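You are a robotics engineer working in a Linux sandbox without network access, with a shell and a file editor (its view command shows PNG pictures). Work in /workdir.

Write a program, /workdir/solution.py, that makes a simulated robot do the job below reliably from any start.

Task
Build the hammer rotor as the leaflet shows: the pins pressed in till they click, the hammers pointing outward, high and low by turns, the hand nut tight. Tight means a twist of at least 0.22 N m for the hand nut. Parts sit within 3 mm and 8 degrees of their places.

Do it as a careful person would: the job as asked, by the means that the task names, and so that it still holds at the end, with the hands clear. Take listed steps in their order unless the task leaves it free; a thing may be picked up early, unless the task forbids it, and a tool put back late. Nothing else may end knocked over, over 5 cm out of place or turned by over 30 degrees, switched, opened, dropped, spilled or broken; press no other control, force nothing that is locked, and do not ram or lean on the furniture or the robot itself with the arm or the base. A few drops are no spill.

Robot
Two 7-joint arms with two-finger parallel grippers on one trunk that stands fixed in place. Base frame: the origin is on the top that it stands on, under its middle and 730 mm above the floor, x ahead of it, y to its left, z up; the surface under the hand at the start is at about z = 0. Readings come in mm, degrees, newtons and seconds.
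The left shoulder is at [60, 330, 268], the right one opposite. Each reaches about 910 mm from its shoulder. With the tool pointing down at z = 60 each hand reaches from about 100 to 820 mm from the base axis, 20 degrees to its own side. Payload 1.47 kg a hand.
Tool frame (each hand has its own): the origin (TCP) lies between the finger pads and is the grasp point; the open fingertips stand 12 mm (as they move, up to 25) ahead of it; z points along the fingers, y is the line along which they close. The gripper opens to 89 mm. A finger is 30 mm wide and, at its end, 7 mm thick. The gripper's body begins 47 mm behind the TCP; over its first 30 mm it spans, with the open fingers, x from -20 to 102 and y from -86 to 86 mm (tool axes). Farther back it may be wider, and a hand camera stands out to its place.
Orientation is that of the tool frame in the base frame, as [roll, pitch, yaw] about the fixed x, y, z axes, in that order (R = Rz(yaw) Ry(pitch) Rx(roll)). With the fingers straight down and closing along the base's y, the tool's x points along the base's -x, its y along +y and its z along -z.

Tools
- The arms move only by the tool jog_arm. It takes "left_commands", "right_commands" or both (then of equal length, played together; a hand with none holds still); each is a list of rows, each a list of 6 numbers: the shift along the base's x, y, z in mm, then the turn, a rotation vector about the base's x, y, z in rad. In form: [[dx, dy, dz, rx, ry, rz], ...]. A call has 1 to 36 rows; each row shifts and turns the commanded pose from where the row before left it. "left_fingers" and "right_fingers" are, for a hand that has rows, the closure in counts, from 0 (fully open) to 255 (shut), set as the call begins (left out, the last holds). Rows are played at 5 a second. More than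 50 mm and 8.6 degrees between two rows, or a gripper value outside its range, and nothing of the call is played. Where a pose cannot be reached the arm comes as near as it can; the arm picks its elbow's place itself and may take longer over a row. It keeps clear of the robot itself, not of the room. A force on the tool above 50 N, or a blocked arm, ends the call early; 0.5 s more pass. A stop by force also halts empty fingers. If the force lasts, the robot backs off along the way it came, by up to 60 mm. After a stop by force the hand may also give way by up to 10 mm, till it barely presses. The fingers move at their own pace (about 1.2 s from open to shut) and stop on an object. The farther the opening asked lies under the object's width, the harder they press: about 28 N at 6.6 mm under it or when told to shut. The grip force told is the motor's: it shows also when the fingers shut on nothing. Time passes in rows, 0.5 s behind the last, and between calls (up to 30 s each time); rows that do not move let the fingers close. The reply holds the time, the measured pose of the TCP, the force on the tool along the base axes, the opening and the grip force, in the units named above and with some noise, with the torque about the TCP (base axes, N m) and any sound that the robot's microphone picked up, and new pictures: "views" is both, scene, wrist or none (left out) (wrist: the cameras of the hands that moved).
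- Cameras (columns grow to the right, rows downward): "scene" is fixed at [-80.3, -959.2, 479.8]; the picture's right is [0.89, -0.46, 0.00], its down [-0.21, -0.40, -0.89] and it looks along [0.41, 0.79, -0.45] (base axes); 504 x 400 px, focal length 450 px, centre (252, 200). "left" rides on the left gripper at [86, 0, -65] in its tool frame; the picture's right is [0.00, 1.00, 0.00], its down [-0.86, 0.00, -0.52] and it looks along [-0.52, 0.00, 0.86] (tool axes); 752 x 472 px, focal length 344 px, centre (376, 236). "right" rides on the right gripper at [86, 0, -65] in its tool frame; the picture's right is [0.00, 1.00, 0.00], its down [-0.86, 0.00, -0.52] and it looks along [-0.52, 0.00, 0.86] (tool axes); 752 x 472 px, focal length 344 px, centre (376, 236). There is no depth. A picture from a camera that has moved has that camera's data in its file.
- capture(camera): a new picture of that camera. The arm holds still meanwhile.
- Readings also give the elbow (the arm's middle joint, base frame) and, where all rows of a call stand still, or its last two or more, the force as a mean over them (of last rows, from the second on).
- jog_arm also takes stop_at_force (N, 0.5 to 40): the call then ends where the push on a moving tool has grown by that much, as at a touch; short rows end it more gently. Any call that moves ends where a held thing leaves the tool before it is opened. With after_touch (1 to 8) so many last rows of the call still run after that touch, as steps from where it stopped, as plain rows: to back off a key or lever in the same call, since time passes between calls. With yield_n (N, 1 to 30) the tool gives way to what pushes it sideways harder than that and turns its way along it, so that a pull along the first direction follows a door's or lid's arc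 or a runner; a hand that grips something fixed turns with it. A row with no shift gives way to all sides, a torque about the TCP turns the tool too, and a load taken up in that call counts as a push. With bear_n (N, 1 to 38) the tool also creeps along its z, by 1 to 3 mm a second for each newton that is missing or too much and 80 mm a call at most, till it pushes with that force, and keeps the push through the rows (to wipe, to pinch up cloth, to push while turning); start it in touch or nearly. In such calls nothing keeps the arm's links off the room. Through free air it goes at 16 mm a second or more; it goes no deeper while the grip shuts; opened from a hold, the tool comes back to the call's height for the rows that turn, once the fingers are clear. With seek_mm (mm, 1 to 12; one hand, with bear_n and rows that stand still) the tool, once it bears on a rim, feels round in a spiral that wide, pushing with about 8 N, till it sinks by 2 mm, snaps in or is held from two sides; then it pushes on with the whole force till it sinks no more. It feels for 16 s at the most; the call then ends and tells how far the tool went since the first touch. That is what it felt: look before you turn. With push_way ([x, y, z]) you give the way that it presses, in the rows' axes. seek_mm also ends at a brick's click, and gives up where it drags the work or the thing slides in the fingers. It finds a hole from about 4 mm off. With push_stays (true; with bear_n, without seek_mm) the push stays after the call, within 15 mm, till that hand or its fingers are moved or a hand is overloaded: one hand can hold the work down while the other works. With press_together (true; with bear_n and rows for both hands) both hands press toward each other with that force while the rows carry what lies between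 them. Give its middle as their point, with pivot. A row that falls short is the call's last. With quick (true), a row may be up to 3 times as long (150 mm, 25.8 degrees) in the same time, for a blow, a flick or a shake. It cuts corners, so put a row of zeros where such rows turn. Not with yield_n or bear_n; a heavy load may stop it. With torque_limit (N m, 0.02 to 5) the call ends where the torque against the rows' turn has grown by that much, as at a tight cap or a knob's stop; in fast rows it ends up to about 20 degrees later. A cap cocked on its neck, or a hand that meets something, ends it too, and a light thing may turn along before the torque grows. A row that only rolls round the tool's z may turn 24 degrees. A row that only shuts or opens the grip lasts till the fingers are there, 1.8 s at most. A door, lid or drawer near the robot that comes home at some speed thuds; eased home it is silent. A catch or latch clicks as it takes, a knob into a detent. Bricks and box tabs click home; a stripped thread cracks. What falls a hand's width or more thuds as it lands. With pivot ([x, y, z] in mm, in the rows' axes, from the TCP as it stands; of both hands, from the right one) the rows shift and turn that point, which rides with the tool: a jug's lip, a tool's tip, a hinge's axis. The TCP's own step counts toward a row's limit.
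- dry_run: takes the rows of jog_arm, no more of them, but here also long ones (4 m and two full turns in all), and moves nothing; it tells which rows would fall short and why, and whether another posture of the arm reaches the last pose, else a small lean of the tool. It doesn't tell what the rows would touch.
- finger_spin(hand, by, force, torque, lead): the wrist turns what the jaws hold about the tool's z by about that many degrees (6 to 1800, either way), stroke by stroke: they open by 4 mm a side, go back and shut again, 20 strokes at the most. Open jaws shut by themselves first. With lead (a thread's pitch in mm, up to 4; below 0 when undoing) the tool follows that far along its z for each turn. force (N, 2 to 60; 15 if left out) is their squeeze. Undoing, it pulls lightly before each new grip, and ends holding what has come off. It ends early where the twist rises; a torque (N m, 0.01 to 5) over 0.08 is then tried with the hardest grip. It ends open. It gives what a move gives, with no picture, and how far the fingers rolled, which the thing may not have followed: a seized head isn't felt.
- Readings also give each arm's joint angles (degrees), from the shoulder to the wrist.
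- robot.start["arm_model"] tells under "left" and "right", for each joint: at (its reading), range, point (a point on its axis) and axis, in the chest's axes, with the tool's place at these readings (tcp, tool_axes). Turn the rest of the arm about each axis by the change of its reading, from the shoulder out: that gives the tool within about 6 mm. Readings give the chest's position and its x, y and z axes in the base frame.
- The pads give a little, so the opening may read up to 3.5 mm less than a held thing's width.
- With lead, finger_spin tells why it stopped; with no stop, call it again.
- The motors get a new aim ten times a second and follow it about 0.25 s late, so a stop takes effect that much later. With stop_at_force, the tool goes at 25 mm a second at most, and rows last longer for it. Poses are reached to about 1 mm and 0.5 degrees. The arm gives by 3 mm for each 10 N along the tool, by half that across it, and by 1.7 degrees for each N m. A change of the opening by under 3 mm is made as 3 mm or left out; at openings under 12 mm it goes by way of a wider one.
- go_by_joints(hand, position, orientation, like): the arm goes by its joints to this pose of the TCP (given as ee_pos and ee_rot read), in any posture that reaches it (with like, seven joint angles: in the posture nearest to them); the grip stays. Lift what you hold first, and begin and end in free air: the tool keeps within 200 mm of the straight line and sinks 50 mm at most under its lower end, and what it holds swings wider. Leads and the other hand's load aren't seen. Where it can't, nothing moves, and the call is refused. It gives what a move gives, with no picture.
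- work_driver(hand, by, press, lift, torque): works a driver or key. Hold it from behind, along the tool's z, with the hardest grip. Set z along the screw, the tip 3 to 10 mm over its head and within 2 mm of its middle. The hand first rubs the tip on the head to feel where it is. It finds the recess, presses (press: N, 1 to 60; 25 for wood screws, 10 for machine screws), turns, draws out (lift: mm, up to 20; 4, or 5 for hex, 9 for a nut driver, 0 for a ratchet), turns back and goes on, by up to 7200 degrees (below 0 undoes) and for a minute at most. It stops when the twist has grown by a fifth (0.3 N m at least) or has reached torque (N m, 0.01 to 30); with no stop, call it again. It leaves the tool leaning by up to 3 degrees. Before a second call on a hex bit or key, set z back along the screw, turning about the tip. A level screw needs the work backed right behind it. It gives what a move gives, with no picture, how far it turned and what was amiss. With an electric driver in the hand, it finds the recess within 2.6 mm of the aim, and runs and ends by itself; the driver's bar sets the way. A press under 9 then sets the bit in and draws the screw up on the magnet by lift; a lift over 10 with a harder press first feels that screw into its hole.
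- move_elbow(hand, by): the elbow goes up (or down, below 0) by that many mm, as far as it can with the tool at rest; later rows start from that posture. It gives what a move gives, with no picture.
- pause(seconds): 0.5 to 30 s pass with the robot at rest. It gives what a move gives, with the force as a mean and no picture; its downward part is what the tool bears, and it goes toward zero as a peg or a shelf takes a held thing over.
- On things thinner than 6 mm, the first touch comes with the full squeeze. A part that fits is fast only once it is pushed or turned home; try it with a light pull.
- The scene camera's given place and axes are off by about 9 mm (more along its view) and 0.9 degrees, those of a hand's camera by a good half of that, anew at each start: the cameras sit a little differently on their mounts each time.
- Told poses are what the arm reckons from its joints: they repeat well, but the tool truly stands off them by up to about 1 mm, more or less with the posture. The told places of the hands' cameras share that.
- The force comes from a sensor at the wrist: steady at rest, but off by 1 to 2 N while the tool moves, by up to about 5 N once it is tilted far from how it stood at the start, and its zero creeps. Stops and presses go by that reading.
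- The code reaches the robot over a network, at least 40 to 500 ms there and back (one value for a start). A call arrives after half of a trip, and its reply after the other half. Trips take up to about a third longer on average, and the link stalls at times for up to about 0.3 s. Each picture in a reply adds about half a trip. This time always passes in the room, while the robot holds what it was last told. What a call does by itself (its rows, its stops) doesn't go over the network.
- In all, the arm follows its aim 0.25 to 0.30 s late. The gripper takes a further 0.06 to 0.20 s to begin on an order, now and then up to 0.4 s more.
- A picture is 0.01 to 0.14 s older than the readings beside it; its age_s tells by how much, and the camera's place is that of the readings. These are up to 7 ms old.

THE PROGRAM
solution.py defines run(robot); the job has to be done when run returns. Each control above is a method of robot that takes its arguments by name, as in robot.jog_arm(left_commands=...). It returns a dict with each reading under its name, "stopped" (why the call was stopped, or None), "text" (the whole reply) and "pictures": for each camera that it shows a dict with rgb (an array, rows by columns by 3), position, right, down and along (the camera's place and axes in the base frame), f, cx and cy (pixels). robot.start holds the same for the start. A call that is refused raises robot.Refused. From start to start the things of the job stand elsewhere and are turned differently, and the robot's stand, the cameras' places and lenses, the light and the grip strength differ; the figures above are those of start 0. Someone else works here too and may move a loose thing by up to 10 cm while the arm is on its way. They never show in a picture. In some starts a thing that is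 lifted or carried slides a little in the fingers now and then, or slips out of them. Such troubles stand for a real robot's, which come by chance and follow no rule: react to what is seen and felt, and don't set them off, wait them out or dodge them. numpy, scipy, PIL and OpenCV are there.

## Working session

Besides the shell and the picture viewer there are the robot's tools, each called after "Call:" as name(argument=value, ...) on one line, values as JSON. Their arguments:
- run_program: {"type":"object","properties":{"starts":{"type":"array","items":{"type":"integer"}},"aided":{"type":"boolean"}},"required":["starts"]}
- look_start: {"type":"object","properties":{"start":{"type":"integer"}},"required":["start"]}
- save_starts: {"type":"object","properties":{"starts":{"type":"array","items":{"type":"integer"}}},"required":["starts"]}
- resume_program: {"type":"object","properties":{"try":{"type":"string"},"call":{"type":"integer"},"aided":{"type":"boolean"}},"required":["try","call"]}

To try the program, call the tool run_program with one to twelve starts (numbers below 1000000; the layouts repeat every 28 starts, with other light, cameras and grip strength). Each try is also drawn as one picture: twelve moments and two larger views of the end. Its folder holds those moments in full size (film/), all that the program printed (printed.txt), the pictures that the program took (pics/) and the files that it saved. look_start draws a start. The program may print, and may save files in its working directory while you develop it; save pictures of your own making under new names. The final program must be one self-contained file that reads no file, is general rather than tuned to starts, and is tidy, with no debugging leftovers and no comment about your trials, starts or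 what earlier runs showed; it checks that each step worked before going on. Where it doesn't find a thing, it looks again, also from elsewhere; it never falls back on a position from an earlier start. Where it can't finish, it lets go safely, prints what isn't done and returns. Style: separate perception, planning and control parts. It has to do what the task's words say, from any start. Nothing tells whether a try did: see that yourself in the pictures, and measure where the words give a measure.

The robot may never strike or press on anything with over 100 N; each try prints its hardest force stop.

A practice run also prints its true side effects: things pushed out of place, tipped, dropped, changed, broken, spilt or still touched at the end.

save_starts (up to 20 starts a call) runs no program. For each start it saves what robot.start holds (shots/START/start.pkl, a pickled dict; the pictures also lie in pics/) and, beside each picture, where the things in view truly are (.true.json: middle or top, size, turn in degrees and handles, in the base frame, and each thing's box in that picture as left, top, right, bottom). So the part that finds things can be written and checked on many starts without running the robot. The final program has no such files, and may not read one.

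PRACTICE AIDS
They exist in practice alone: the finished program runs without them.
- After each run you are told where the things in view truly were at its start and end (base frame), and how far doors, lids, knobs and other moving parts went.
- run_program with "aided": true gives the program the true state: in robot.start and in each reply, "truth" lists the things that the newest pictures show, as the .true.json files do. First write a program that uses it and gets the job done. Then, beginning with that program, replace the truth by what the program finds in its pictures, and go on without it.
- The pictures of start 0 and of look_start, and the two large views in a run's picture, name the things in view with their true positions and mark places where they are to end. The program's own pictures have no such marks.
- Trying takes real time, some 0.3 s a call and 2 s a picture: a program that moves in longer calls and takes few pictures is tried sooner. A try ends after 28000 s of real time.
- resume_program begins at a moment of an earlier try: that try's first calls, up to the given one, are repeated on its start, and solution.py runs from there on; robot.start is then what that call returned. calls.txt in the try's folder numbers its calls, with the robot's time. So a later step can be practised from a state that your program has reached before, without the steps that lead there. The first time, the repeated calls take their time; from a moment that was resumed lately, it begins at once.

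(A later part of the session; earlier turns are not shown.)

```bash
cd /workdir && cat src/20_perception*
```

```text
# ======================================================================================
# Perception: cameras, fitting shapes to the edges in pictures, finding things
# ======================================================================================

# From the logarithms of red, green and blue to lightness, warmth and greenness, kept as 16-bit integers.
TONES = np.array([[1 / 3, 1 / 3, 1 / 3], [0.7, 0, -0.7], [-0.35, 0.7, -0.35]])
TONE_UNIT = 4096


def edge_directions(image, grain=None):
    """Doubled-angle gradient directions, near 1 long on edges and near 0 on grain; and that grain."""
    gx = cv2.Sobel(image, cv2.CV_32F, 1, 0, scale=1 / 8 / TONE_UNIT)
    gy = cv2.Sobel(image, cv2.CV_32F, 0, 1, scale=1 / 8 / TONE_UNIT)
    xx, yy, xy = (cv2.transform(a * b, np.ones((1, 3))) for a, b in ((gx, gx), (gy, gy), (gx, gy)))
    grain = grain or max(math.sqrt(np.percentile((xx + yy)[::3, ::3], 35)), 0.004)
    norm = xx + yy + (2.5 * grain) ** 2
    return cv2.merge([(xx - yy) / norm, 2 * xy / norm]), grain


class Mount:
    """How a hand camera truly differs from its told place: a shift and a turn in its own axes."""

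    def __init__(self):
        self.error = upright(0, 0, 0)
        self.known = False


class View:
    """One picture of a hand camera, with the pose and the opening of that hand."""

    def __init__(self, picture, mount, tool, opening):
        self.told = Pose(np.array(picture["position"], float), Rotation.from_matrix(
            np.column_stack([picture["right"], picture["down"], picture["along"]])).as_matrix())
        self.focal, self.centre = picture["f"], np.array([picture["cx"], picture["cy"]]) - 0.5
        self.mount, self.tool, self.opening = mount, tool, opening
        self.fingers = Thing(finger_shape(opening), tool)
        rgb = cv2.GaussianBlur(np.asarray(picture["rgb"], np.float32)[..., :3], (0, 0), 0.8)
        self.size = np.array(rgb.shape[1::-1])
        self.tones = cv2.transform(np.log(rgb + 25), TONE_UNIT * TONES).astype(np.int16)
        direction, self.grain = edge_directions(self.tones)
        self.direction = (128.5 + 127 * direction).astype(np.uint8)

    @property
    def camera(self):
        return self.told @ self.mount.error

    def project(self, points):
        local = self.camera.into(points)
        return self.centre + self.focal * local[..., :2] / np.maximum(local[..., 2:], 1.0)

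    def ray(self, pixels):
        """Directions in the base frame in which those pixels look."""
        plane = (np.asarray(pixels, float) - self.centre) / self.focal
        return np.concatenate([plane, np.ones_like(plane[..., :1])], -1) @ self.camera.R.T

    def on_level(self, pixels, z):
        """Points at height z that those pixels show."""
        ray, eye = self.ray(pixels), self.camera.p
        return eye + ray * ((z - eye[2]) / np.minimum(ray[..., 2:], -1e-3))

    def inside(self, pixels, border=3):
        return np.all((pixels >= border) & (pixels < self.size - 1 - border), axis=-1)

    def silhouette(self, thing):
        """Mask of the pixels that the thing covers."""
        mask = np.zeros(self.tones.shape[:2], np.uint8)
        for solid in thing.shape.solids:
            points = thing.pose.out(solid.surface())
            points = points[self.camera.into(points)[:, 2] > 10]
            if len(points) > 2:
                cv2.fillConvexPoly(mask, cv2.convexHull(self.project(points).round().astype(np.int32)), 1)
        return mask > 0

    def free_of_fingers(self):
        return ~self.silhouette(Thing(finger_shape(self.opening, 2.5 if self.mount.known else 9), self.tool))

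    def colours(self):
        """Lightness, warmth and greenness as logarithms, with the table top at zero."""
        rgb = np.exp(cv2.transform(self.tones.astype(np.float32), np.linalg.inv(TONE_UNIT * TONES))) - 25
        red, green, blue = cv2.split(np.log(cv2.GaussianBlur(rgb, (0, 0), 0.6) + 4))
        colours = cv2.merge([(red + green + blue) / 3, red - blue, green - (red + blue) / 2])
        seen = colours[::3, ::3][self.free_of_fingers()[::3, ::3]]
        seen = seen[seen[:, 0] > np.median(seen[:, 0]) - 0.6]
        low, high = np.percentile(seen[:, 1], [72, 92])
        return colours - np.median(seen[(seen[:, 1] >= low) & (seen[:, 1] <= high)], 0)

    def outline(self, shape, pose, blockers=()):
        """Visible edge points of a shape: in its own frame, as pixels, and their normals in the picture."""
        eye = self.camera.p
        local, tangent = shape.edges(pose.into(eye))
        points = pose.out(local)
        pixels, ahead = self.project(np.stack([points, pose.out(local + 0.5 * tangent)]))
        keep = self.inside(pixels)
        sight = pose.p - eye
        for other in (self.fingers, *blockers):
            along = np.clip((other.pose.p - eye) @ sight / (sight @ sight), 0, 1)
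            if keep.any() and length(eye + along * sight - other.pose.p) < other.shape.extent + shape.extent:
                keep &= ~other.hides(points, eye)
        step = (ahead - pixels)[keep]
        normals = step[:, ::-1] * [1, -1] / np.maximum(np.linalg.norm(step, axis=1, keepdims=True), 1e-9)
        return local[keep], pixels[keep], normals


def sample(image, pixels):
    """Bilinear samples of an image at a two-dimensional array of pixels."""
    samples = cv2.remap(image, pixels.astype(np.float32), None, cv2.INTER_LINEAR, borderMode=cv2.BORDER_REPLICATE)
    return samples.astype(np.float32)


def agreement(view, pixels, normals):
    """From -1 to 1: how well the picture's edges at those pixels run across those normals."""
    double = np.stack([normals[:, 0] ** 2 - normals[:, 1] ** 2, 2 * normals[:, 0] * normals[:, 1]], 1)
    return ((sample(view.direction, pixels) - 128) * (double / 127).astype(np.float32)).sum(-1)


@dataclass
class Matches:
    """Edge points of a shape and where one view shows them."""
    view: View
    local: np.ndarray
    normals: np.ndarray
    found: np.ndarray
    weights: np.ndarray

    def misses(self, pose):
        return ((self.view.project(pose.out(self.local)) - self.found) * self.normals).sum(1)


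def match(view, shape, pose, reach, blockers=()):
    """Looks for an edge within reach pixels of each visible edge point of the shape."""
    local, pixels, normals = view.outline(shape, pose, blockers)
    if len(local) < 6:
        return None
    offsets = np.arange(-reach - 1, reach + 1.01, 0.5)
    profile = sample(view.tones, pixels[:, None] + offsets[:, None] * normals[:, None])
    slope = np.linalg.norm(profile[:, 2:] - profile[:, :-2], axis=2)
    left, middle, right, offsets = slope[:, :-2], slope[:, 1:-1], slope[:, 2:], offsets[2:-2]
    aligned = np.maximum(agreement(view, pixels + offsets[:, None, None] * normals, normals).T, 0)
    merit = ((middle >= left) & (middle > right)) * np.sqrt(middle) * aligned * np.exp(-(offsets / reach) ** 2)
    best = (np.arange(len(local)), merit.argmax(1))
    bend = np.minimum(left[best] - 2 * middle[best] + right[best], -1e-9)
    offset = offsets[best[1]] + np.clip(0.25 * (left[best] - right[best]) / bend, -0.3, 0.3)
    return Matches(view, local, normals, pixels + offset[:, None] * normals, aligned[best] * (merit[best] > 0))


def solve(misses, weights, start, scale, rounds=3):
    """Robust Gauss-Newton fit; the unknowns are scaled to a prior of mean 0 and spread 1."""
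    x = np.array(start, float)
    for _ in range(rounds):
        miss = misses(x)
        slopes = np.stack([(misses(x + step) - miss) / 1e-3 for step in 1e-3 * np.eye(len(x))], 1)
        trust = weights / (1 + (miss / scale) ** 2) ** 2
        x -= np.linalg.solve(slopes.T @ (slopes * trust[:, None]) + np.eye(len(x)), slopes.T @ (trust * miss) + x)
    return x


def freedom(shift=(0, 0, 0), tilt=(0, 0, 0), axes=np.eye(3)):
    """The ways in which a fit may move a shape: the spreads along and about the given axes."""
    basis = np.kron(np.eye(2), axes) * np.concatenate([shift, np.radians(tilt)])
    return basis[:, np.any(basis != 0, axis=0)]


@dataclass
class Fit:
    pose: Pose
    quality: float = 0.0
    points: int = 0


def judge(views, shape, pose, blockers=()):
    """Quality, from 0 to 1, with which the views show the shape at that pose."""
    matches = [m for view in views if (m := match(view, shape, pose, 2.0, blockers))]
    if not matches:
        return Fit(pose)
    hits = np.concatenate([m.weights * np.exp(-0.5 * (m.misses(pose) / 0.9) ** 2) for m in matches])
    return Fit(pose, float(hits.mean()), len(hits))


def refine(views, shape, start, basis, blockers=(), reaches=(4, 2.5, 1.5)):
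    """Moves the shape, as far as the basis allows, until its edges lie on those in the views."""
    x = np.zeros(basis.shape[1])
    for reach in reaches:
        matches = [m for view in views if (m := match(view, shape, start.twisted(basis @ x), reach, blockers))]
        if not matches:
            return Fit(start)

        def misses(x, matches=matches):
            pose = start.twisted(basis @ x)
            return np.concatenate([m.misses(pose) for m in matches])

        x = solve(misses, np.concatenate([m.weights for m in matches]), x, 0.8 * reach)
    return judge(views, shape, start.twisted(basis @ x), blockers)


def grid(radius, step, first=(1, 0, 0), second=(0, 1, 0)):
    """Shifts that fill a disc in the plane of two directions."""
    ticks = step * np.arange(-int(radius / step), int(radius / step) + 1)
    a, b = (part.ravel() for part in np.meshgrid(ticks, ticks))
    keep = np.hypot(a, b) <= radius
    return np.outer(a[keep], first) + np.outer(b[keep], second)


def slide(views, shape, pose, shifts, blockers=()):
    """Tries the shape at each of the shifts; returns the best score and its pose."""
    total, count = np.zeros(len(shifts)), 0
    for view in views:
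        local, _, normals = view.outline(shape, pose, blockers)
        thin = len(local) // 120 + 1
        if len(local) >= 6:
            pixels = view.project(pose.out(local[::thin]) + shifts[:, None])
            total += (agreement(view, pixels, normals[::thin]) * view.inside(pixels)).sum(1)
            count += pixels.shape[1]
    best = total.argmax()
    return total[best] / (count + 10), pose.shifted(shifts[best])


def best_slide(views, shape, poses, shifts, blockers=()):
    """The one of the poses, with the one of the shifts, at which the views show the shape best."""
    return max((slide(views, shape, pose, shifts, blockers) for pose in poses), key=lambda tried: tried[0])[1]


def hub_in_view(view, guess, radius=24):
    """The hub as one view shows it, left free to make up for the errors of that camera's mount."""
    pose = best_slide([view], HUB, [guess.raised(dz) for dz in (-10, -5, 0, 5, 10)], grid(radius, 1.2))
    return refine([view], HUB, pose, freedom((10, 10, 10), (2, 2, 5)), reaches=(6, 4, 2.5, 1.5))


def calibrate(views, guess):
    """Sets the mount of one camera from its views of the bare hub; returns the hub's pose or None."""
    mount = views[0].mount
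    fits = [hub_in_view(view, guess) for view in views]
    if min(fit.quality for fit in fits) < 0.45:
        return None
    matches = [match(view, HUB, fit.pose, 1.5) for view, fit in zip(views, fits)]
    weights = np.concatenate([m.weights for m in matches])
    before, mount_basis, hub_basis = mount.error, freedom((8, 8, 8), (1, 1, 1)), freedom((20, 20, 0), (0, 0, 10))

    def misses(x):
        mount.error, hub = before.twisted(mount_basis @ x[:6]), guess.twisted(hub_basis @ x[6:9])
        return np.concatenate([m.misses(hub.shifted(0.05 * play)) for m, play in zip(matches, x[9:].reshape(-1, 3))])

    x = np.zeros(9 + 3 * len(views))
    for scale in (40, 4, 1.2):
        x = solve(misses, weights, x, scale)
    misses(x)
    hub = guess.twisted(hub_basis @ x[6:9])
    if max(np.median(np.abs(m.misses(hub))) for m in matches) > 1.2:
        mount.error = before
        return None
    mount.known = True
    return hub
```

```bash
cd /workdir && cat src/25_find*
```

```text
FLAT = freedom((4, 4, 0), (0, 0, 5))
FREE = freedom((4, 4, 4), (15, 15, 15))
SEEN = 0.35
CLEARLY_SEEN = 0.5
COLOURS = {SHORT: "brass", LONG: "dark", NUT: "red"}
YAWS = {DISC: range(0, 90, 5), HAMMER: range(0, 180, 5), WASHER: [0], NUT: [0]}
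# Tilts and heights at which a round part leans on the edge of a board.
LEANING_ON_BOARD = {SHORT: ((26, 9.3), (38, 10)), LONG: ((-72, 15),), NUT: ((18, 13),)}


def correlate(image, kernel):
    return cv2.filter2D(image.astype(np.float32), -1, kernel.astype(np.float32), borderType=cv2.BORDER_CONSTANT)


def is_table(colours):
    return (np.abs(colours[..., 1]) < 0.095) & (np.abs(colours[..., 2]) < 0.065) & (colours[..., 0] > -0.9)


class TableTop:
    """Where the table top was seen, in 2 mm cells from the corner low."""

    def __init__(self, bare, low):
        self.bare, self.low = bare, low
        wide = cv2.morphologyEx(bare.astype(np.uint8), cv2.MORPH_OPEN, np.ones((9, 9)))
        self.outline = cv2.convexHull((low + 2 * np.argwhere(wide | (not wide.any()))).astype(np.float32))

    def is_bare(self, point, radius):
        """Whether nothing but table top shows round that point."""
        cells = ((point[:2] + grid(radius, 2)[:, :2] - self.low) / 2).round().astype(int)
        return np.all((cells >= 0) & (cells < self.bare.shape)) and self.bare[tuple(cells.T)].mean() > 0.97

    def bears(self, point):
        return cv2.pointPolygonTest(self.outline, (float(point[0]), float(point[1])), True) > 5


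class Survey:
    """Several views, laid over each other on a rectangle of the table."""

    def __init__(self, views, low, high):
        self.views, self.low, self.high = views, np.array(low, float), np.array(high, float)
        self.free = [255 * view.free_of_fingers().astype(np.uint8) for view in views]

    def cell_counts(self, step):
        return tuple(int(count) for count in np.ceil((self.high - self.low) / step))

    def layers(self, step, z, image_of, reach=math.inf):
        """Yields each view, the window of cells that it covers at height z, its image there, and where that is valid."""
        for view, free in zip(self.views, self.free):
            camera = view.camera
            corners = view.on_level(view.size * np.array([[0, 0], [0, 1], [1, 0], [1, 1]]), z)[:, :2]
            corners = (np.clip(corners, camera.p[:2] - reach, camera.p[:2] + reach) - self.low) / step
            first, last = np.clip([corners.min(0), corners.max(0)], 0, self.cell_counts(step)).astype(int)
            rows, columns = map(int, last - first)
            if min(rows, columns) < 4:
                continue
            lens = np.array([[view.focal, 0, view.centre[0]], [0, view.focal, view.centre[1]], [0, 0, 1]])
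            origin = (*(self.low + step * first), z) - camera.p
            warp = lens @ camera.R.T @ np.column_stack([(0, step, 0), (step, 0, 0), origin])
            image, valid = (cv2.warpPerspective(source, warp, (columns, rows), flags=cv2.INTER_LINEAR | cv2.WARP_INVERSE_MAP)
                            for source in (image_of(view), free))
            yield view, tuple(map(slice, first, last)), image, cv2.erode(valid, np.ones((3, 3))) == 255

    @cached_property
    def colour_maps(self):
        """For each 2 mm cell its median colour (NaN where no view shows it), and whether any view shows table there."""
        stack = np.full((len(self.views), *self.cell_counts(2), 3), 127, np.int8)
        count, table = np.zeros(self.cell_counts(2), int), np.zeros(self.cell_counts(2), bool)
        for layer, (_, window, image, valid) in zip(stack, self.layers(2, BOARD_TOP, View.colours)):
            layer[window][valid] = np.clip(np.round(50 * image[valid]), -126, 126)
            count[window] += valid
            table[window] |= valid & is_table(image)
        stack.sort(0)
        middle = sum(np.take_along_axis(stack, rank[None, ..., None], 0)[0] / np.float32(100)
                     for rank in ((count - 1) // 2, count // 2))
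        return np.where(count[..., None] > 0, middle, np.nan), table

    @property
    def colours(self):
        return self.colour_maps[0]

    @cached_property
    def table(self):
        return TableTop(is_table(self.colours), self.low)

    def edge_map(self, z):
        """Mean edge direction of the views at height z, in 1.25 mm cells."""
        total = np.zeros((*self.cell_counts(1.25), 2), np.float32)
        count = np.full((*self.cell_counts(1.25), 1), 0.5, np.float32)
        for view, window, image, valid in self.layers(1.25, z, lambda view: view.tones, 480):
            total[window] += edge_directions(image, view.grain)[0] * valid[..., None]
            count[window] += valid[..., None]
        return total / count

    def peaks(self, score_maps, step, count, apart):
        """Yields (score, number of the map, position) of the highest peaks in a series of score maps."""
        best, layer = np.full(self.cell_counts(step), -1, np.float32), np.zeros(self.cell_counts(step), np.uint8)
        for number, scores in enumerate(score_maps):
            layer[scores > best] = number
            np.maximum(best, scores, out=best)
        for _ in range(count):
            cell = np.unravel_index(best.argmax(), best.shape)
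            yield best[cell], layer[cell], self.low + step * np.array(cell)
            cv2.circle(best, (int(cell[1]), int(cell[0])), int(apart / step), -1.0, -1)

    def outline_peaks(self, shape, rest, yaws, count):
        """Poses at which the edges that the shape shows from above are found best."""
        local, tangents = shape.edges(rest.into(rest.p + 1e5 * UP))
        heights = rest.out(local)[:, 2]
        z = np.sort(heights)[len(heights) // 2]
        keep, half = np.abs(heights - z) < 2, int(shape.extent / 1.25) + 2
        edges = cv2.split(self.edge_map(z))

        def scores(yaw):
            R = about_z(yaw) @ rest.R
            cells = tuple(((local[keep] @ R.T)[:, :2] / 1.25 + half).round().astype(int).T)
            tx, ty, _ = (tangents[keep] @ R.T).T
            kernels = np.zeros((2, 2 * half + 1, 2 * half + 1))
            np.add.at(kernels[0], cells, (tx * tx - ty * ty) / len(tx))
            np.add.at(kernels[1], cells, -2 * tx * ty / len(tx))
            return sum(map(correlate, edges, kernels))

        return [Pose(np.array([*place, rest.p[2]]), about_z(yaws[layer]) @ rest.R)
                for score, layer, place in self.peaks(map(scores, yaws), 1.25, count, 20) if score > 0.2]

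    def likeness(self, colour):
        """From 0 to 1 for each cell: how clearly it is "brass", "red", "dark", or "gleam" (a thin bright streak)."""
        light, warm, green = cv2.split(np.nan_to_num(self.colours))
        if colour == "gleam":
            brush = cv2.getStructuringElement(cv2.MORPH_ELLIPSE, (7, 7))
            return np.clip(cv2.morphologyEx(light, cv2.MORPH_TOPHAT, brush) / 0.4, 0, 1)
        if colour == "dark":
            around = cv2.medianBlur(np.clip(160 + 50 * light, 0, 255).astype(np.uint8), 41) / np.float32(50) - 3.2
            return np.clip((around - light - 0.25) / 0.9, 0, 1) * (warm < 0.08)
        return np.clip((warm - 0.1) / 0.3, 0, 1) * ((green < -0.2) if colour == "red" else (green > -0.15))

    def spots(self, colour, radius):
        """Level poses at the middles of the patches of that colour and about that radius."""
        likeness = cv2.GaussianBlur(self.likeness(colour), (0, 0), radius / 3)
        likeness *= likeness >= cv2.dilate(likeness, np.ones((5, 5)))
        return [upright(*place, 0) for score, _, place in self.peaks([likeness], 2, 300, 14) if score > 0.15]

    def streaks(self, colour, half_length, half_width):
        """Level poses along the streaks of that colour and about that size."""
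        mask, x, y = np.sqrt(self.likeness(colour)), half_length, half_width
        regions = [(mask, -x, -x / 3, -y, y), (mask, -x / 3, x / 3, -y, y), (mask, x / 3, x, -y, y),
                   (1 - 0.7 * mask, -x, x, y + 2, y + 8), (1 - 0.7 * mask, -x, x, -y - 8, -y - 2),
                   (1 - 0.7 * mask, x + 3, x + 13, -y, y), (1 - 0.7 * mask, -x - 13, -x - 3, -y, y)]
        return [pose for _, pose in self.best_rectangle(regions, range(0, 180, 6), 300, 16, step=2)]

    def best_rectangle(self, regions, yaws, count, apart, step=4):
        """Poses at which each (mask, x0, x1, y0, y1) of the regions is filled best by its mask, with their scores."""
        half = int(max(math.hypot(max(map(abs, r[1:3])), max(map(abs, r[3:]))) for r in regions) / step) + 1
        ticks = step * np.arange(-half, half + 1.0)
        cells = np.stack([*np.meshgrid(ticks, ticks, indexing="ij"), np.zeros((len(ticks),) * 2)], -1)
        masks = [mask[::step // 2, ::step // 2] for mask, *_ in regions]

        def scores(yaw):
            x, y, _ = np.moveaxis(cells @ about_z(yaw), -1, 0)
            kernels = [(x >= x0) & (x <= x1) & (y >= y0) & (y <= y1) for _, x0, x1, y0, y1 in regions]
            return math.prod(correlate(mask, kernel / kernel.sum()) for mask, kernel in zip(masks, kernels))

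        return [(score, upright(*place, 0, yaws[layer]))
                for score, layer, place in self.peaks(map(scores, yaws), step, count, apart)]

    def views_of(self, point, blockers=(), most=5):
        """The nearest views in which the point is in plain sight."""
        seeing = []
        for view, free in zip(self.views, self.free):
            pixel, eye = view.project(point), view.camera.p
            if (view.inside(pixel, 12) and free[int(pixel[1]), int(pixel[0])]
                    and not any(thing.hides([point], eye)[0] for thing in blockers if thing.shape is LEAFLET)):
                seeing.append(view)
        return sorted(seeing, key=lambda view: length(view.camera.p - point))[:most]


def find_hub(views):
    """Rough pose of the bare hub from single views, so that the cameras need not be calibrated; or None."""
    sightings = []
    for view in views:
        middle = view.on_level(view.centre, 0)[:2]
        for spot in Survey([view], middle - 400, middle + 400).outline_peaks(FLANGE, upright(0, 0, 0), [0], 2):
            pose = best_slide([view], HUB, [spot @ upright(0, 0, 0, yaw) for yaw in range(0, 90, 3)], grid(3, 1))
            hub = hub_in_view(view, pose, 10)
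            spindle = judge([view], SPINDLE, hub.pose)
            if hub.points > 200 and hub.quality > 0.45 and spindle.points > 50 and spindle.quality > 0.3:
                sightings.append((hub.quality * spindle.quality, hub.pose))
    if not sightings:
        return None
    _, best = max(sightings, key=lambda sighting: sighting[0] * sum(
        merit for merit, pose in sightings if length(pose.p - sighting[1].p) < 30))
    return upright(*best.p[:2], 0, best.yaw)


def find_boards(survey):
    """The two grey boards with their sockets, rails and pedestal."""
    unseen = 0.4 * np.isnan(survey.colours[..., 0])
    grey, table = (survey.colours[..., 1] < -0.18) + unseen, is_table(survey.colours) + unseen
    x, y = BOARD.solids[0].high[:2]
    regions = [(grey, -x, x, -y, y)] * 2 + [(table, x, x + 16, -y, y), (table, -x - 16, -x, -y, y),
                                            (table, -x, x, y, y + 16), (table, -x, x, -y - 16, -y)]
    things = []
    for score, pose in survey.best_rectangle(regions, range(0, 180, 3), 2, 200):
        if score < 0.08:
            continue
        views = survey.views_of(pose.p, most=6)
        pose = refine(views, BOARD, pose, FLAT, reaches=(7, 4, 2.5, 1.5)).pose
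        shape, pose = max(itertools.product((SOCKETS, RAILS), (pose, pose @ upright(0, 0, 0, 180))),
                          key=lambda choice: judge(views, *choice).quality)
        things += [Thing(BOARD, pose), Thing(shape, pose)] + [Thing(PEDESTAL, pose)] * (shape is RAILS)
    return things


def find_leaflet(survey, boards):
    """The leaflet's stand: a straight foot with table before it and at both its ends, and a sheet that rises from it."""
    colours, table = survey.colour_maps
    paper = (colours[..., 1] < -0.08).astype(np.uint8)
    for board in boards:
        corners = (board.surface()[:, 1::-1] - survey.low[::-1]) / 2
        cv2.fillConvexPoly(paper, cv2.convexHull(corners.astype(np.int32)), 0)
    w = LEAFLET_WIDTH / 2
    regions = [(paper, 4, 40, -w, -w / 3), (paper, 4, 40, -w / 3, w / 3), (paper, 4, 40, w / 3, w),
               (table, -20, 4, -w, w), (1 - paper, -20, 4, -w, w), (table, 4, 40, w, w + 28), (table, 4, 40, -w - 28, -w)]
    faces = [best_slide(survey.views, SHEET, [Pose(foot.p, foot.R @ about_z(yaw) @ about_y(-LEAFLET_SLOPE))
                                              for yaw in range(-3, 4)], grid(24, 2))
             for score, foot in survey.best_rectangle(regions, range(0, 360, 3), 5, 60) if score > 0.05]
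    fits = [refine(survey.views, SHEET, face, FLAT, reaches=(5, 3, 2)) for face in faces]
    return [Thing(LEAFLET, fit.pose) for fit in sorted(fits, key=lambda fit: (0.1 - fit.quality) * fit.points)[:1]]


def find_fixtures(survey):
    boards = find_boards(survey)
    return boards + find_leaflet(survey, boards)


def members(things):
    """The hub and the parts on it, in the base frame, if the rotor is among the things."""
    return [Thing(member.shape, thing.pose @ member.pose)
            for thing in things if isinstance(thing.shape, Group) for member in thing.shape.members]


def supports(things):
    """Those of the things, and of the rotor's members, that have a level top: each with the height of that top."""
    tops = {BOARD: BOARD_TOP, RAILS: RAIL_TOP, PEDESTAL: RAIL_TOP}
    found = [(thing, tops[thing.shape]) for thing in things if thing.shape in tops]
    tops = {HUB: FLANGE_TOP, HAMMER: HAMMER.top, DISC: DISC.solids[1].z1}
    return found + [(part, round(part.pose.p[2] + tops[part.shape])) for part in members(things) if part.shape in tops]


def support_heights(points, things):
    """For each point, the height of the top that a part would lie on there."""
    flat = np.asarray(points) * [1, 1, 0]
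    return np.max([flat[..., 2]] + [z * (thing.distance(flat + (z - 2) * UP) < 0) for thing, z in supports(things)], axis=0)


def lowest(shape, pose):
    return pose.out(shape.surface)[:, 2].min()


def laid(shape, spot, turns, things):
    """The part in each of the turns, on each of the tops near the spot."""
    heights = set(support_heights(spot.p + grid(shape.extent + 6, 5), things))
    poses = [Pose(spot.p * [1, 1, 0], spot.R @ R) for R in turns]
    return [pose.raised(z - lowest(shape, pose)) for pose in poses for z in heights]


def tipped(tilts, step=15):
    """Turns by each of the tilts, to sides that are about a step apart."""
    return [about_z(yaw) @ about_y(tilt) @ about_z(-yaw) for tilt in tilts
            for yaw in np.linspace(0, 360, int(360 * math.sin(math.radians(tilt)) / step) + 1, endpoint=False)]


def usual_poses(survey, shape, things):
    """Yields groups of poses; each group holds the ways in which a part may have been laid out at one place."""
    if shape is PIN:
        for rack in (thing for thing in things if thing.shape is SOCKETS):
            yield from ([rack.pose @ upright(x, y, BOARD_TOP - PIN.bottom)] for x, y in SOCKET_PLACES)
    elif shape in COLOURS:
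        boards = [thing for thing in things if thing.shape is BOARD]
        lying = [about_z(yaw) @ about_y(90) for yaw in range(0, 360 if shape is NUT else 180, 15)]
        turns = tipped((0, 180) if shape is NUT else (0,)) + lying
        for spot in survey.spots(COLOURS[shape], shape.solids[0].radius):
            ring = 20 * circle(1, 24)[0]
            downhill = -support_heights(spot.p + ring, boards) @ ring
            yield laid(shape, spot, turns, boards) + [
                Pose(spot.p + z * UP, about_z(heading(downhill)) @ about_y(tilt))
                for tilt, z in LEANING_ON_BOARD[shape] if length(downhill) > 1]
    else:
        rest = upright(0, 0, (BOARD_TOP if shape is DISC else RAIL_TOP) - shape.bottom)
        yield from ([pose] for pose in survey.outline_peaks(shape, rest, YAWS[shape], PART_COUNTS[shape] + 3))


def fallen_poses(survey, shape, things):
    """Like usual_poses, for a part that has fallen and may lean on anything."""
    def free(spots, most=6):
        return itertools.islice((spot for spot in spots if is_free(survey, spot.p, things)), most)

    if shape is PIN:
        streaks = [spot @ upright(0, aside, 0) for spot in free(survey.streaks("gleam", 32, 2.5)) for aside in (-4, 0, 4)]
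        searches = [(streaks, [about_y(tilt) for tilt in range(50, 131, 5)])]
        searches += [(free(survey.outline_peaks(PIN, upright(0, 0, z - PIN.bottom), [0], 20)), [np.eye(3)])
                     for z in (0, BOARD_TOP)]
    elif shape is HAMMER:
        searches = [(free(survey.streaks("dark", 28, 10)),
                     [about_z(yaw) @ about_y(pitch) @ about_x(roll) for yaw, pitch, roll
                      in itertools.product((-7, 0, 7), range(-27, 28, 9), (-40, -20, 0, 20, 40, 90))])]
    else:
        searches = []
        if shape in COLOURS:
            turns = tipped(range(0, 181 if shape is NUT else 91, 18), 18)
            searches.append((free(survey.spots(COLOURS[shape], shape.solids[0].radius), 10), turns))
        if shape in YAWS:
            turns = tipped((0, 7, 14, 21), 7) if shape is DISC else tipped((0, 15, 30))
            for z in {0, 4, 12} | {z for _, z in supports(things)}:
                searches.append((free(survey.outline_peaks(shape, upright(0, 0, z - shape.bottom), YAWS[shape], 5), 2), turns))
    return (laid(shape, spot, turns, things) for spots, turns in searches for spot in spots)


def propped_poses(survey, shape, things):
    """Like usual_poses, for the disc when it stands on its rim and leans on the rotor."""
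    for hub in (part.pose.p for part in members(things) if part.shape is HUB and shape is DISC):
        views, turns = survey.views_of(hub + 40 * UP, things, most=3), [about_y(tilt) for tilt in range(22, 80, 7)]
        spots = [upright(*(hub + radius * level(bearing)), bearing) for bearing in range(0, 360, 9) for radius in (70, 115)]
        tried = [slide(views, DISC, pose, grid(32, 2)) for spot in spots for pose in laid(DISC, spot, turns, [])]
        for _, pose in sorted(tried, key=lambda result: -result[0])[:6]:
            pose = refine(views, DISC, pose, FREE, reaches=(8, 5, 3)).pose
            yield [pose @ upright(0, 0, 0, yaw) for yaw in YAWS[DISC]]


def is_free(survey, point, things):
    """Whether a place is on the table, in sight, and not taken by one of the things."""
    height = support_heights(point, things)
    over = point * [1, 1, 0] + np.outer([height + 3, height + 10], UP)
    return ((height > 0 or survey.table.bears(point)) and len(survey.views_of(over[1], things)) >= 2
            and all(thing.distance(over).min() > 0 for thing in things if thing.shape is not SOCKETS))


def along_pin(views, pose, heights, sideways=0.0):
    """Lightness, for each view, of the pin's near side at those heights on it and so far off its axis."""
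    rows = []
    for view in views:
        toward = unit(pose.into(view.camera.p) * [1, 1, 0])
        points = np.outer(heights, UP) + 4.9 * toward + sideways * np.cross(UP, toward)
        rows.append(sample(view.tones, view.project(pose.out(points))[None])[0, :, 0] / TONE_UNIT)
    return np.array(rows)


def gleam(views, pose):
    """From 0 to 1: how much of a lying pin's back is brighter than both its flanks."""
    left, back, right = (np.array([along_pin(views, pose, range(-26, 27, 4), side) for side in sides])
                         for sides in ((-6.5, -5), (-1.5, 0, 1.5), (5, 6.5)))
    return np.clip((back.max(0) - np.maximum(left.min(0), right.min(0))) / 0.2, 0, 1).mean()


def allow_for_shine(views, shape, fit):
    """A pin mirrors what is round it, so that its outline is faint; when it lies, its gleam tells more."""
    if shape is not PIN:
        return fit
    return replace(fit, quality=fit.quality * (0.6 + gleam(views, fit.pose) if fit.pose.tilt > 30 else 1.3))


def ring_down(views, pose, blockers):
    """The pose of a pin, turned end for end if need be, at which the dark snap ring shows at its foot."""
    def merit(pose):
        line = along_pin(views, pose, SNAP_RING + np.arange(-3, 3.1, 0.75))
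        shade = (np.minimum(line[:, :3].max(1), line[:, -3:].max(1)) - line[:, 3:-3].min(1)).mean()
        return shade + judge(views, PIN, pose, blockers).quality

    shifts = np.outer(np.arange(-7, 7.1, 0.5), pose.R[:, 2]) * (pose.tilt > 30)
    return max((slide(views, PIN, Pose(pose.p, pose.R @ about_x(flip)), shifts, blockers)[1] for flip in (0, 180)), key=merit)


def settle(views, shape, pose, blockers):
    """Fits a part freely, then sets it on the top that bears it; squarely, unless something props it up."""
    pose = refine(views, shape, pose, FREE, blockers, (3, 2, 1.5)).pose
    axis = pose.R[:, 2]
    square = np.sign(axis[2]) * UP if pose.tilt < 45 else unit(axis * [1, 1, 0])
    props = [thing for thing in blockers if thing.surface()[:, 2].max() > lowest(shape, pose) + 4.5]
    heights = set(support_heights(pose.out(shape.surface), blockers))
    fits = []
    for R, bonus in [(turn(swing(axis, square)) @ pose.R, 0.05)] + [(pose.R, 0.0)] * bool(gap(Thing(shape, pose), props) < 4):
        foot = lowest(shape, Pose(pose.p, R))
        rise = min((z - foot for z in heights), key=abs)
        fit = refine(views, shape, Pose(pose.p + rise * (rise > -4) * UP, R), FLAT, blockers, (2, 1.5))
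        fits.append((fit.quality + bonus, fit))
    fit = max(fits, key=lambda rated: rated[0])[1]
    in_socket = any(thing.shape is SOCKETS and thing.distance(fit.pose.p - 25 * UP) < 0 for thing in blockers)
    if shape is PIN and not in_socket:
        fit = judge(views, PIN, ring_down(views, fit.pose, blockers), blockers)
    return allow_for_shine(views, shape, fit)


def overlaps(thing, others):
    """Whether the thing would stick deep in one of the others, or is one of them seen again."""
    points = np.vstack([thing.surface(), thing.pose.p])
    twins = [other for other in others + members(others) if other.shape is thing.shape]
    return (any(thing.distance(twin.pose.p) < 6 for twin in twins)
            or any(other.distance(points).min() < -3.0 or thing.distance(other.pose.p) < 1
                   for other in others if not (thing.shape is PIN and other.shape is SOCKETS)))


def sightings(survey, shape, groups, things, doubts):
    """Yields (merit, part) for the best fits in each group of poses; a place that proved wrong before counts less."""
    for poses in groups:
        if is_free(survey, poses[0].p, things):
            views = survey.views_of(poses[0].p, things)
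            shifts = grid(10 if len(poses) > 1 and shape is not PIN else 2.6, 1.25)
            tried = sorted((slide(views, shape, pose, shifts) for pose in poses), key=lambda result: -result[0])
            for fit in (settle(views, shape, pose, things) for score, pose in tried[:3] if score > 0.17):
                if fit.quality > SEEN and fit.points > 50:
                    doubt = 0.1 * sum(length(fit.pose.p - place) < 10 for place in doubts)
                    yield fit.quality * fit.points / (fit.points + 20) - doubt, Thing(shape, fit.pose)


def find_parts(survey, things, wanted, known=(), doubts=()):
    """The wanted number of loose parts of each shape; the search widens until all are seen clearly."""
    def lacks(parts, shape):
        return sum(part.shape is shape for part in parts) < wanted[shape]

    def choose(least):
        parts = []
        for merit, part in sorted(seen, key=lambda sighting: -sighting[0]):
            if merit > least and lacks(parts, part.shape) and not overlaps(part, things + parts):
                parts.append(part)
        return parts

    def last_poses(survey, shape, things):
        return [[part.pose] for part in known if part.shape is shape]

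    seen, clear = [], []
    for search, shape in itertools.product((last_poses, usual_poses, fallen_poses, propped_poses), wanted):
        if lacks(clear, shape):
            seen += sightings(survey, shape, search(survey, shape, things + clear), things + clear, doubts)
            clear = choose(CLEARLY_SEEN)
    return choose(-math.inf)


def track(views, thing, blockers=(), radius=12):
    """Fit of a thing that is looked for on its support, within radius of where it was."""
    shifted = best_slide(views, thing.shape, [thing.pose], grid(radius, 1), blockers)
    stayed, moved = (allow_for_shine(views, thing.shape, refine(views, thing.shape, pose, FLAT, blockers, (5, 3, 1.5)))
                     for pose in (thing.pose, shifted))
    return moved if moved.quality > stayed.quality + 0.06 else stayed


def find_rotor(survey, rotor):
    """Fit of the partly built rotor, wherever the survey shows it; its spindle tells it from the loose disc."""
    def merit(fit):
        views = survey.views_of(fit.pose.p + 40 * UP, most=3)
        spindle = judge(views, SPINDLE, fit.pose, [Thing(rotor.shape, fit.pose)])
        change = length(fit.pose.p - rotor.pose.p) / 2000 + abs(wrap(fit.pose.yaw - rotor.pose.yaw)) / 9000
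        return (fit.quality + 0.5 * spindle.quality) * (fit.points > 200) - change

    plate = next((member for member in rotor.shape.members if member.shape is DISC), Thing(FLANGE, upright(0, 0, 0)))
    fits = [track(survey.views_of(rotor.pose.p + 40 * UP, most=3), rotor)]
    for spot in survey.outline_peaks(plate.shape, plate.pose, [0], 3):
        views = survey.views_of(spot.p, most=3)
        pose = best_slide(views, rotor.shape, [upright(*spot.p[:2], 0, yaw) for yaw in range(0, 180, 3)], grid(3, 1))
        fits += [refine(views, rotor.shape, pose @ upright(0, 0, 0, quarter), FLAT) for quarter in (0, 90, 180, 270)]
    return max(fits, key=merit)


def find_load(view, load, blockers):
    """Fit, in the tool frame, of the held part; the farther it seems to have slid, the plainer that has to be."""
    start, y = view.tool @ load.pose, view.tool.R[:, 1]
    x, pads = unit(np.cross(y, UP)), view.tool.out([0, 0, fingertip(view.opening) - 6])

    def slip(fit):
        across = (fit.pose.p - start.p) @ np.cross(y, unit(start.p - view.camera.p))
        return abs(across), math.degrees(length(swing(fit.pose.R[:, 2], start.R[:, 2])))

    def merit(fit):
        return (fit.quality - 0.3) * min(fit.points / max(stayed.points, 1), 1) - 0.008 * sum(slip(fit))

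    basis = freedom((0.3, 0.5, 2), (1, 3, 1), np.column_stack([x, y, UP]))
    stayed, fits = refine([view], load.shape, start, basis, blockers), []
    for angle in range(-32, 33, 8):
        R = turn(math.radians(angle) * y)
        _, pose = slide([view], load.shape, Pose(pads + R @ (start.p - pads), R @ start.R), grid(10, 0.7, x / 12, UP), blockers)
        fits.append(refine([view], load.shape, pose, basis, blockers))
    moved = max(fits, key=merit)
    fit = moved if merit(moved) > merit(stayed) + 0.06 else stayed
    shift, angle = slip(fit)
    return replace(fit, pose=view.tool.inverse() @ fit.pose if shift > 1.3 or angle > 4.5 else load.pose)


def find_seated(views, part, rotor):
    """Fit, in the hub's frame, of a part on its seat; a hammer may have swung and sagged on its pin."""
    pose, others = rotor.pose @ part.pose, [rotor]
    if part.shape is HAMMER:
        tried = [(slide(views, HAMMER, swung(pose, angle, sag), grid(1, 1), others), abs(angle))
                 for angle in range(-110, 111, 2) for sag in (0, 4, 8)]
        (_, pose), _ = max(tried, key=lambda trial: trial[0][0] - min(trial[1], 30) / 400)
    elif part.shape is NUT:
        pose = best_slide(views, NUT, [pose.raised(dz) for dz in np.arange(0, 12, 0.5)], grid(1, 1), others)
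    fit = refine(views, part.shape, pose, freedom((1, 1, 2), (3, 3, 4), pose.R), others, (5, 3, 1.5))
    return replace(fit, pose=rotor.pose.inverse() @ fit.pose)
```

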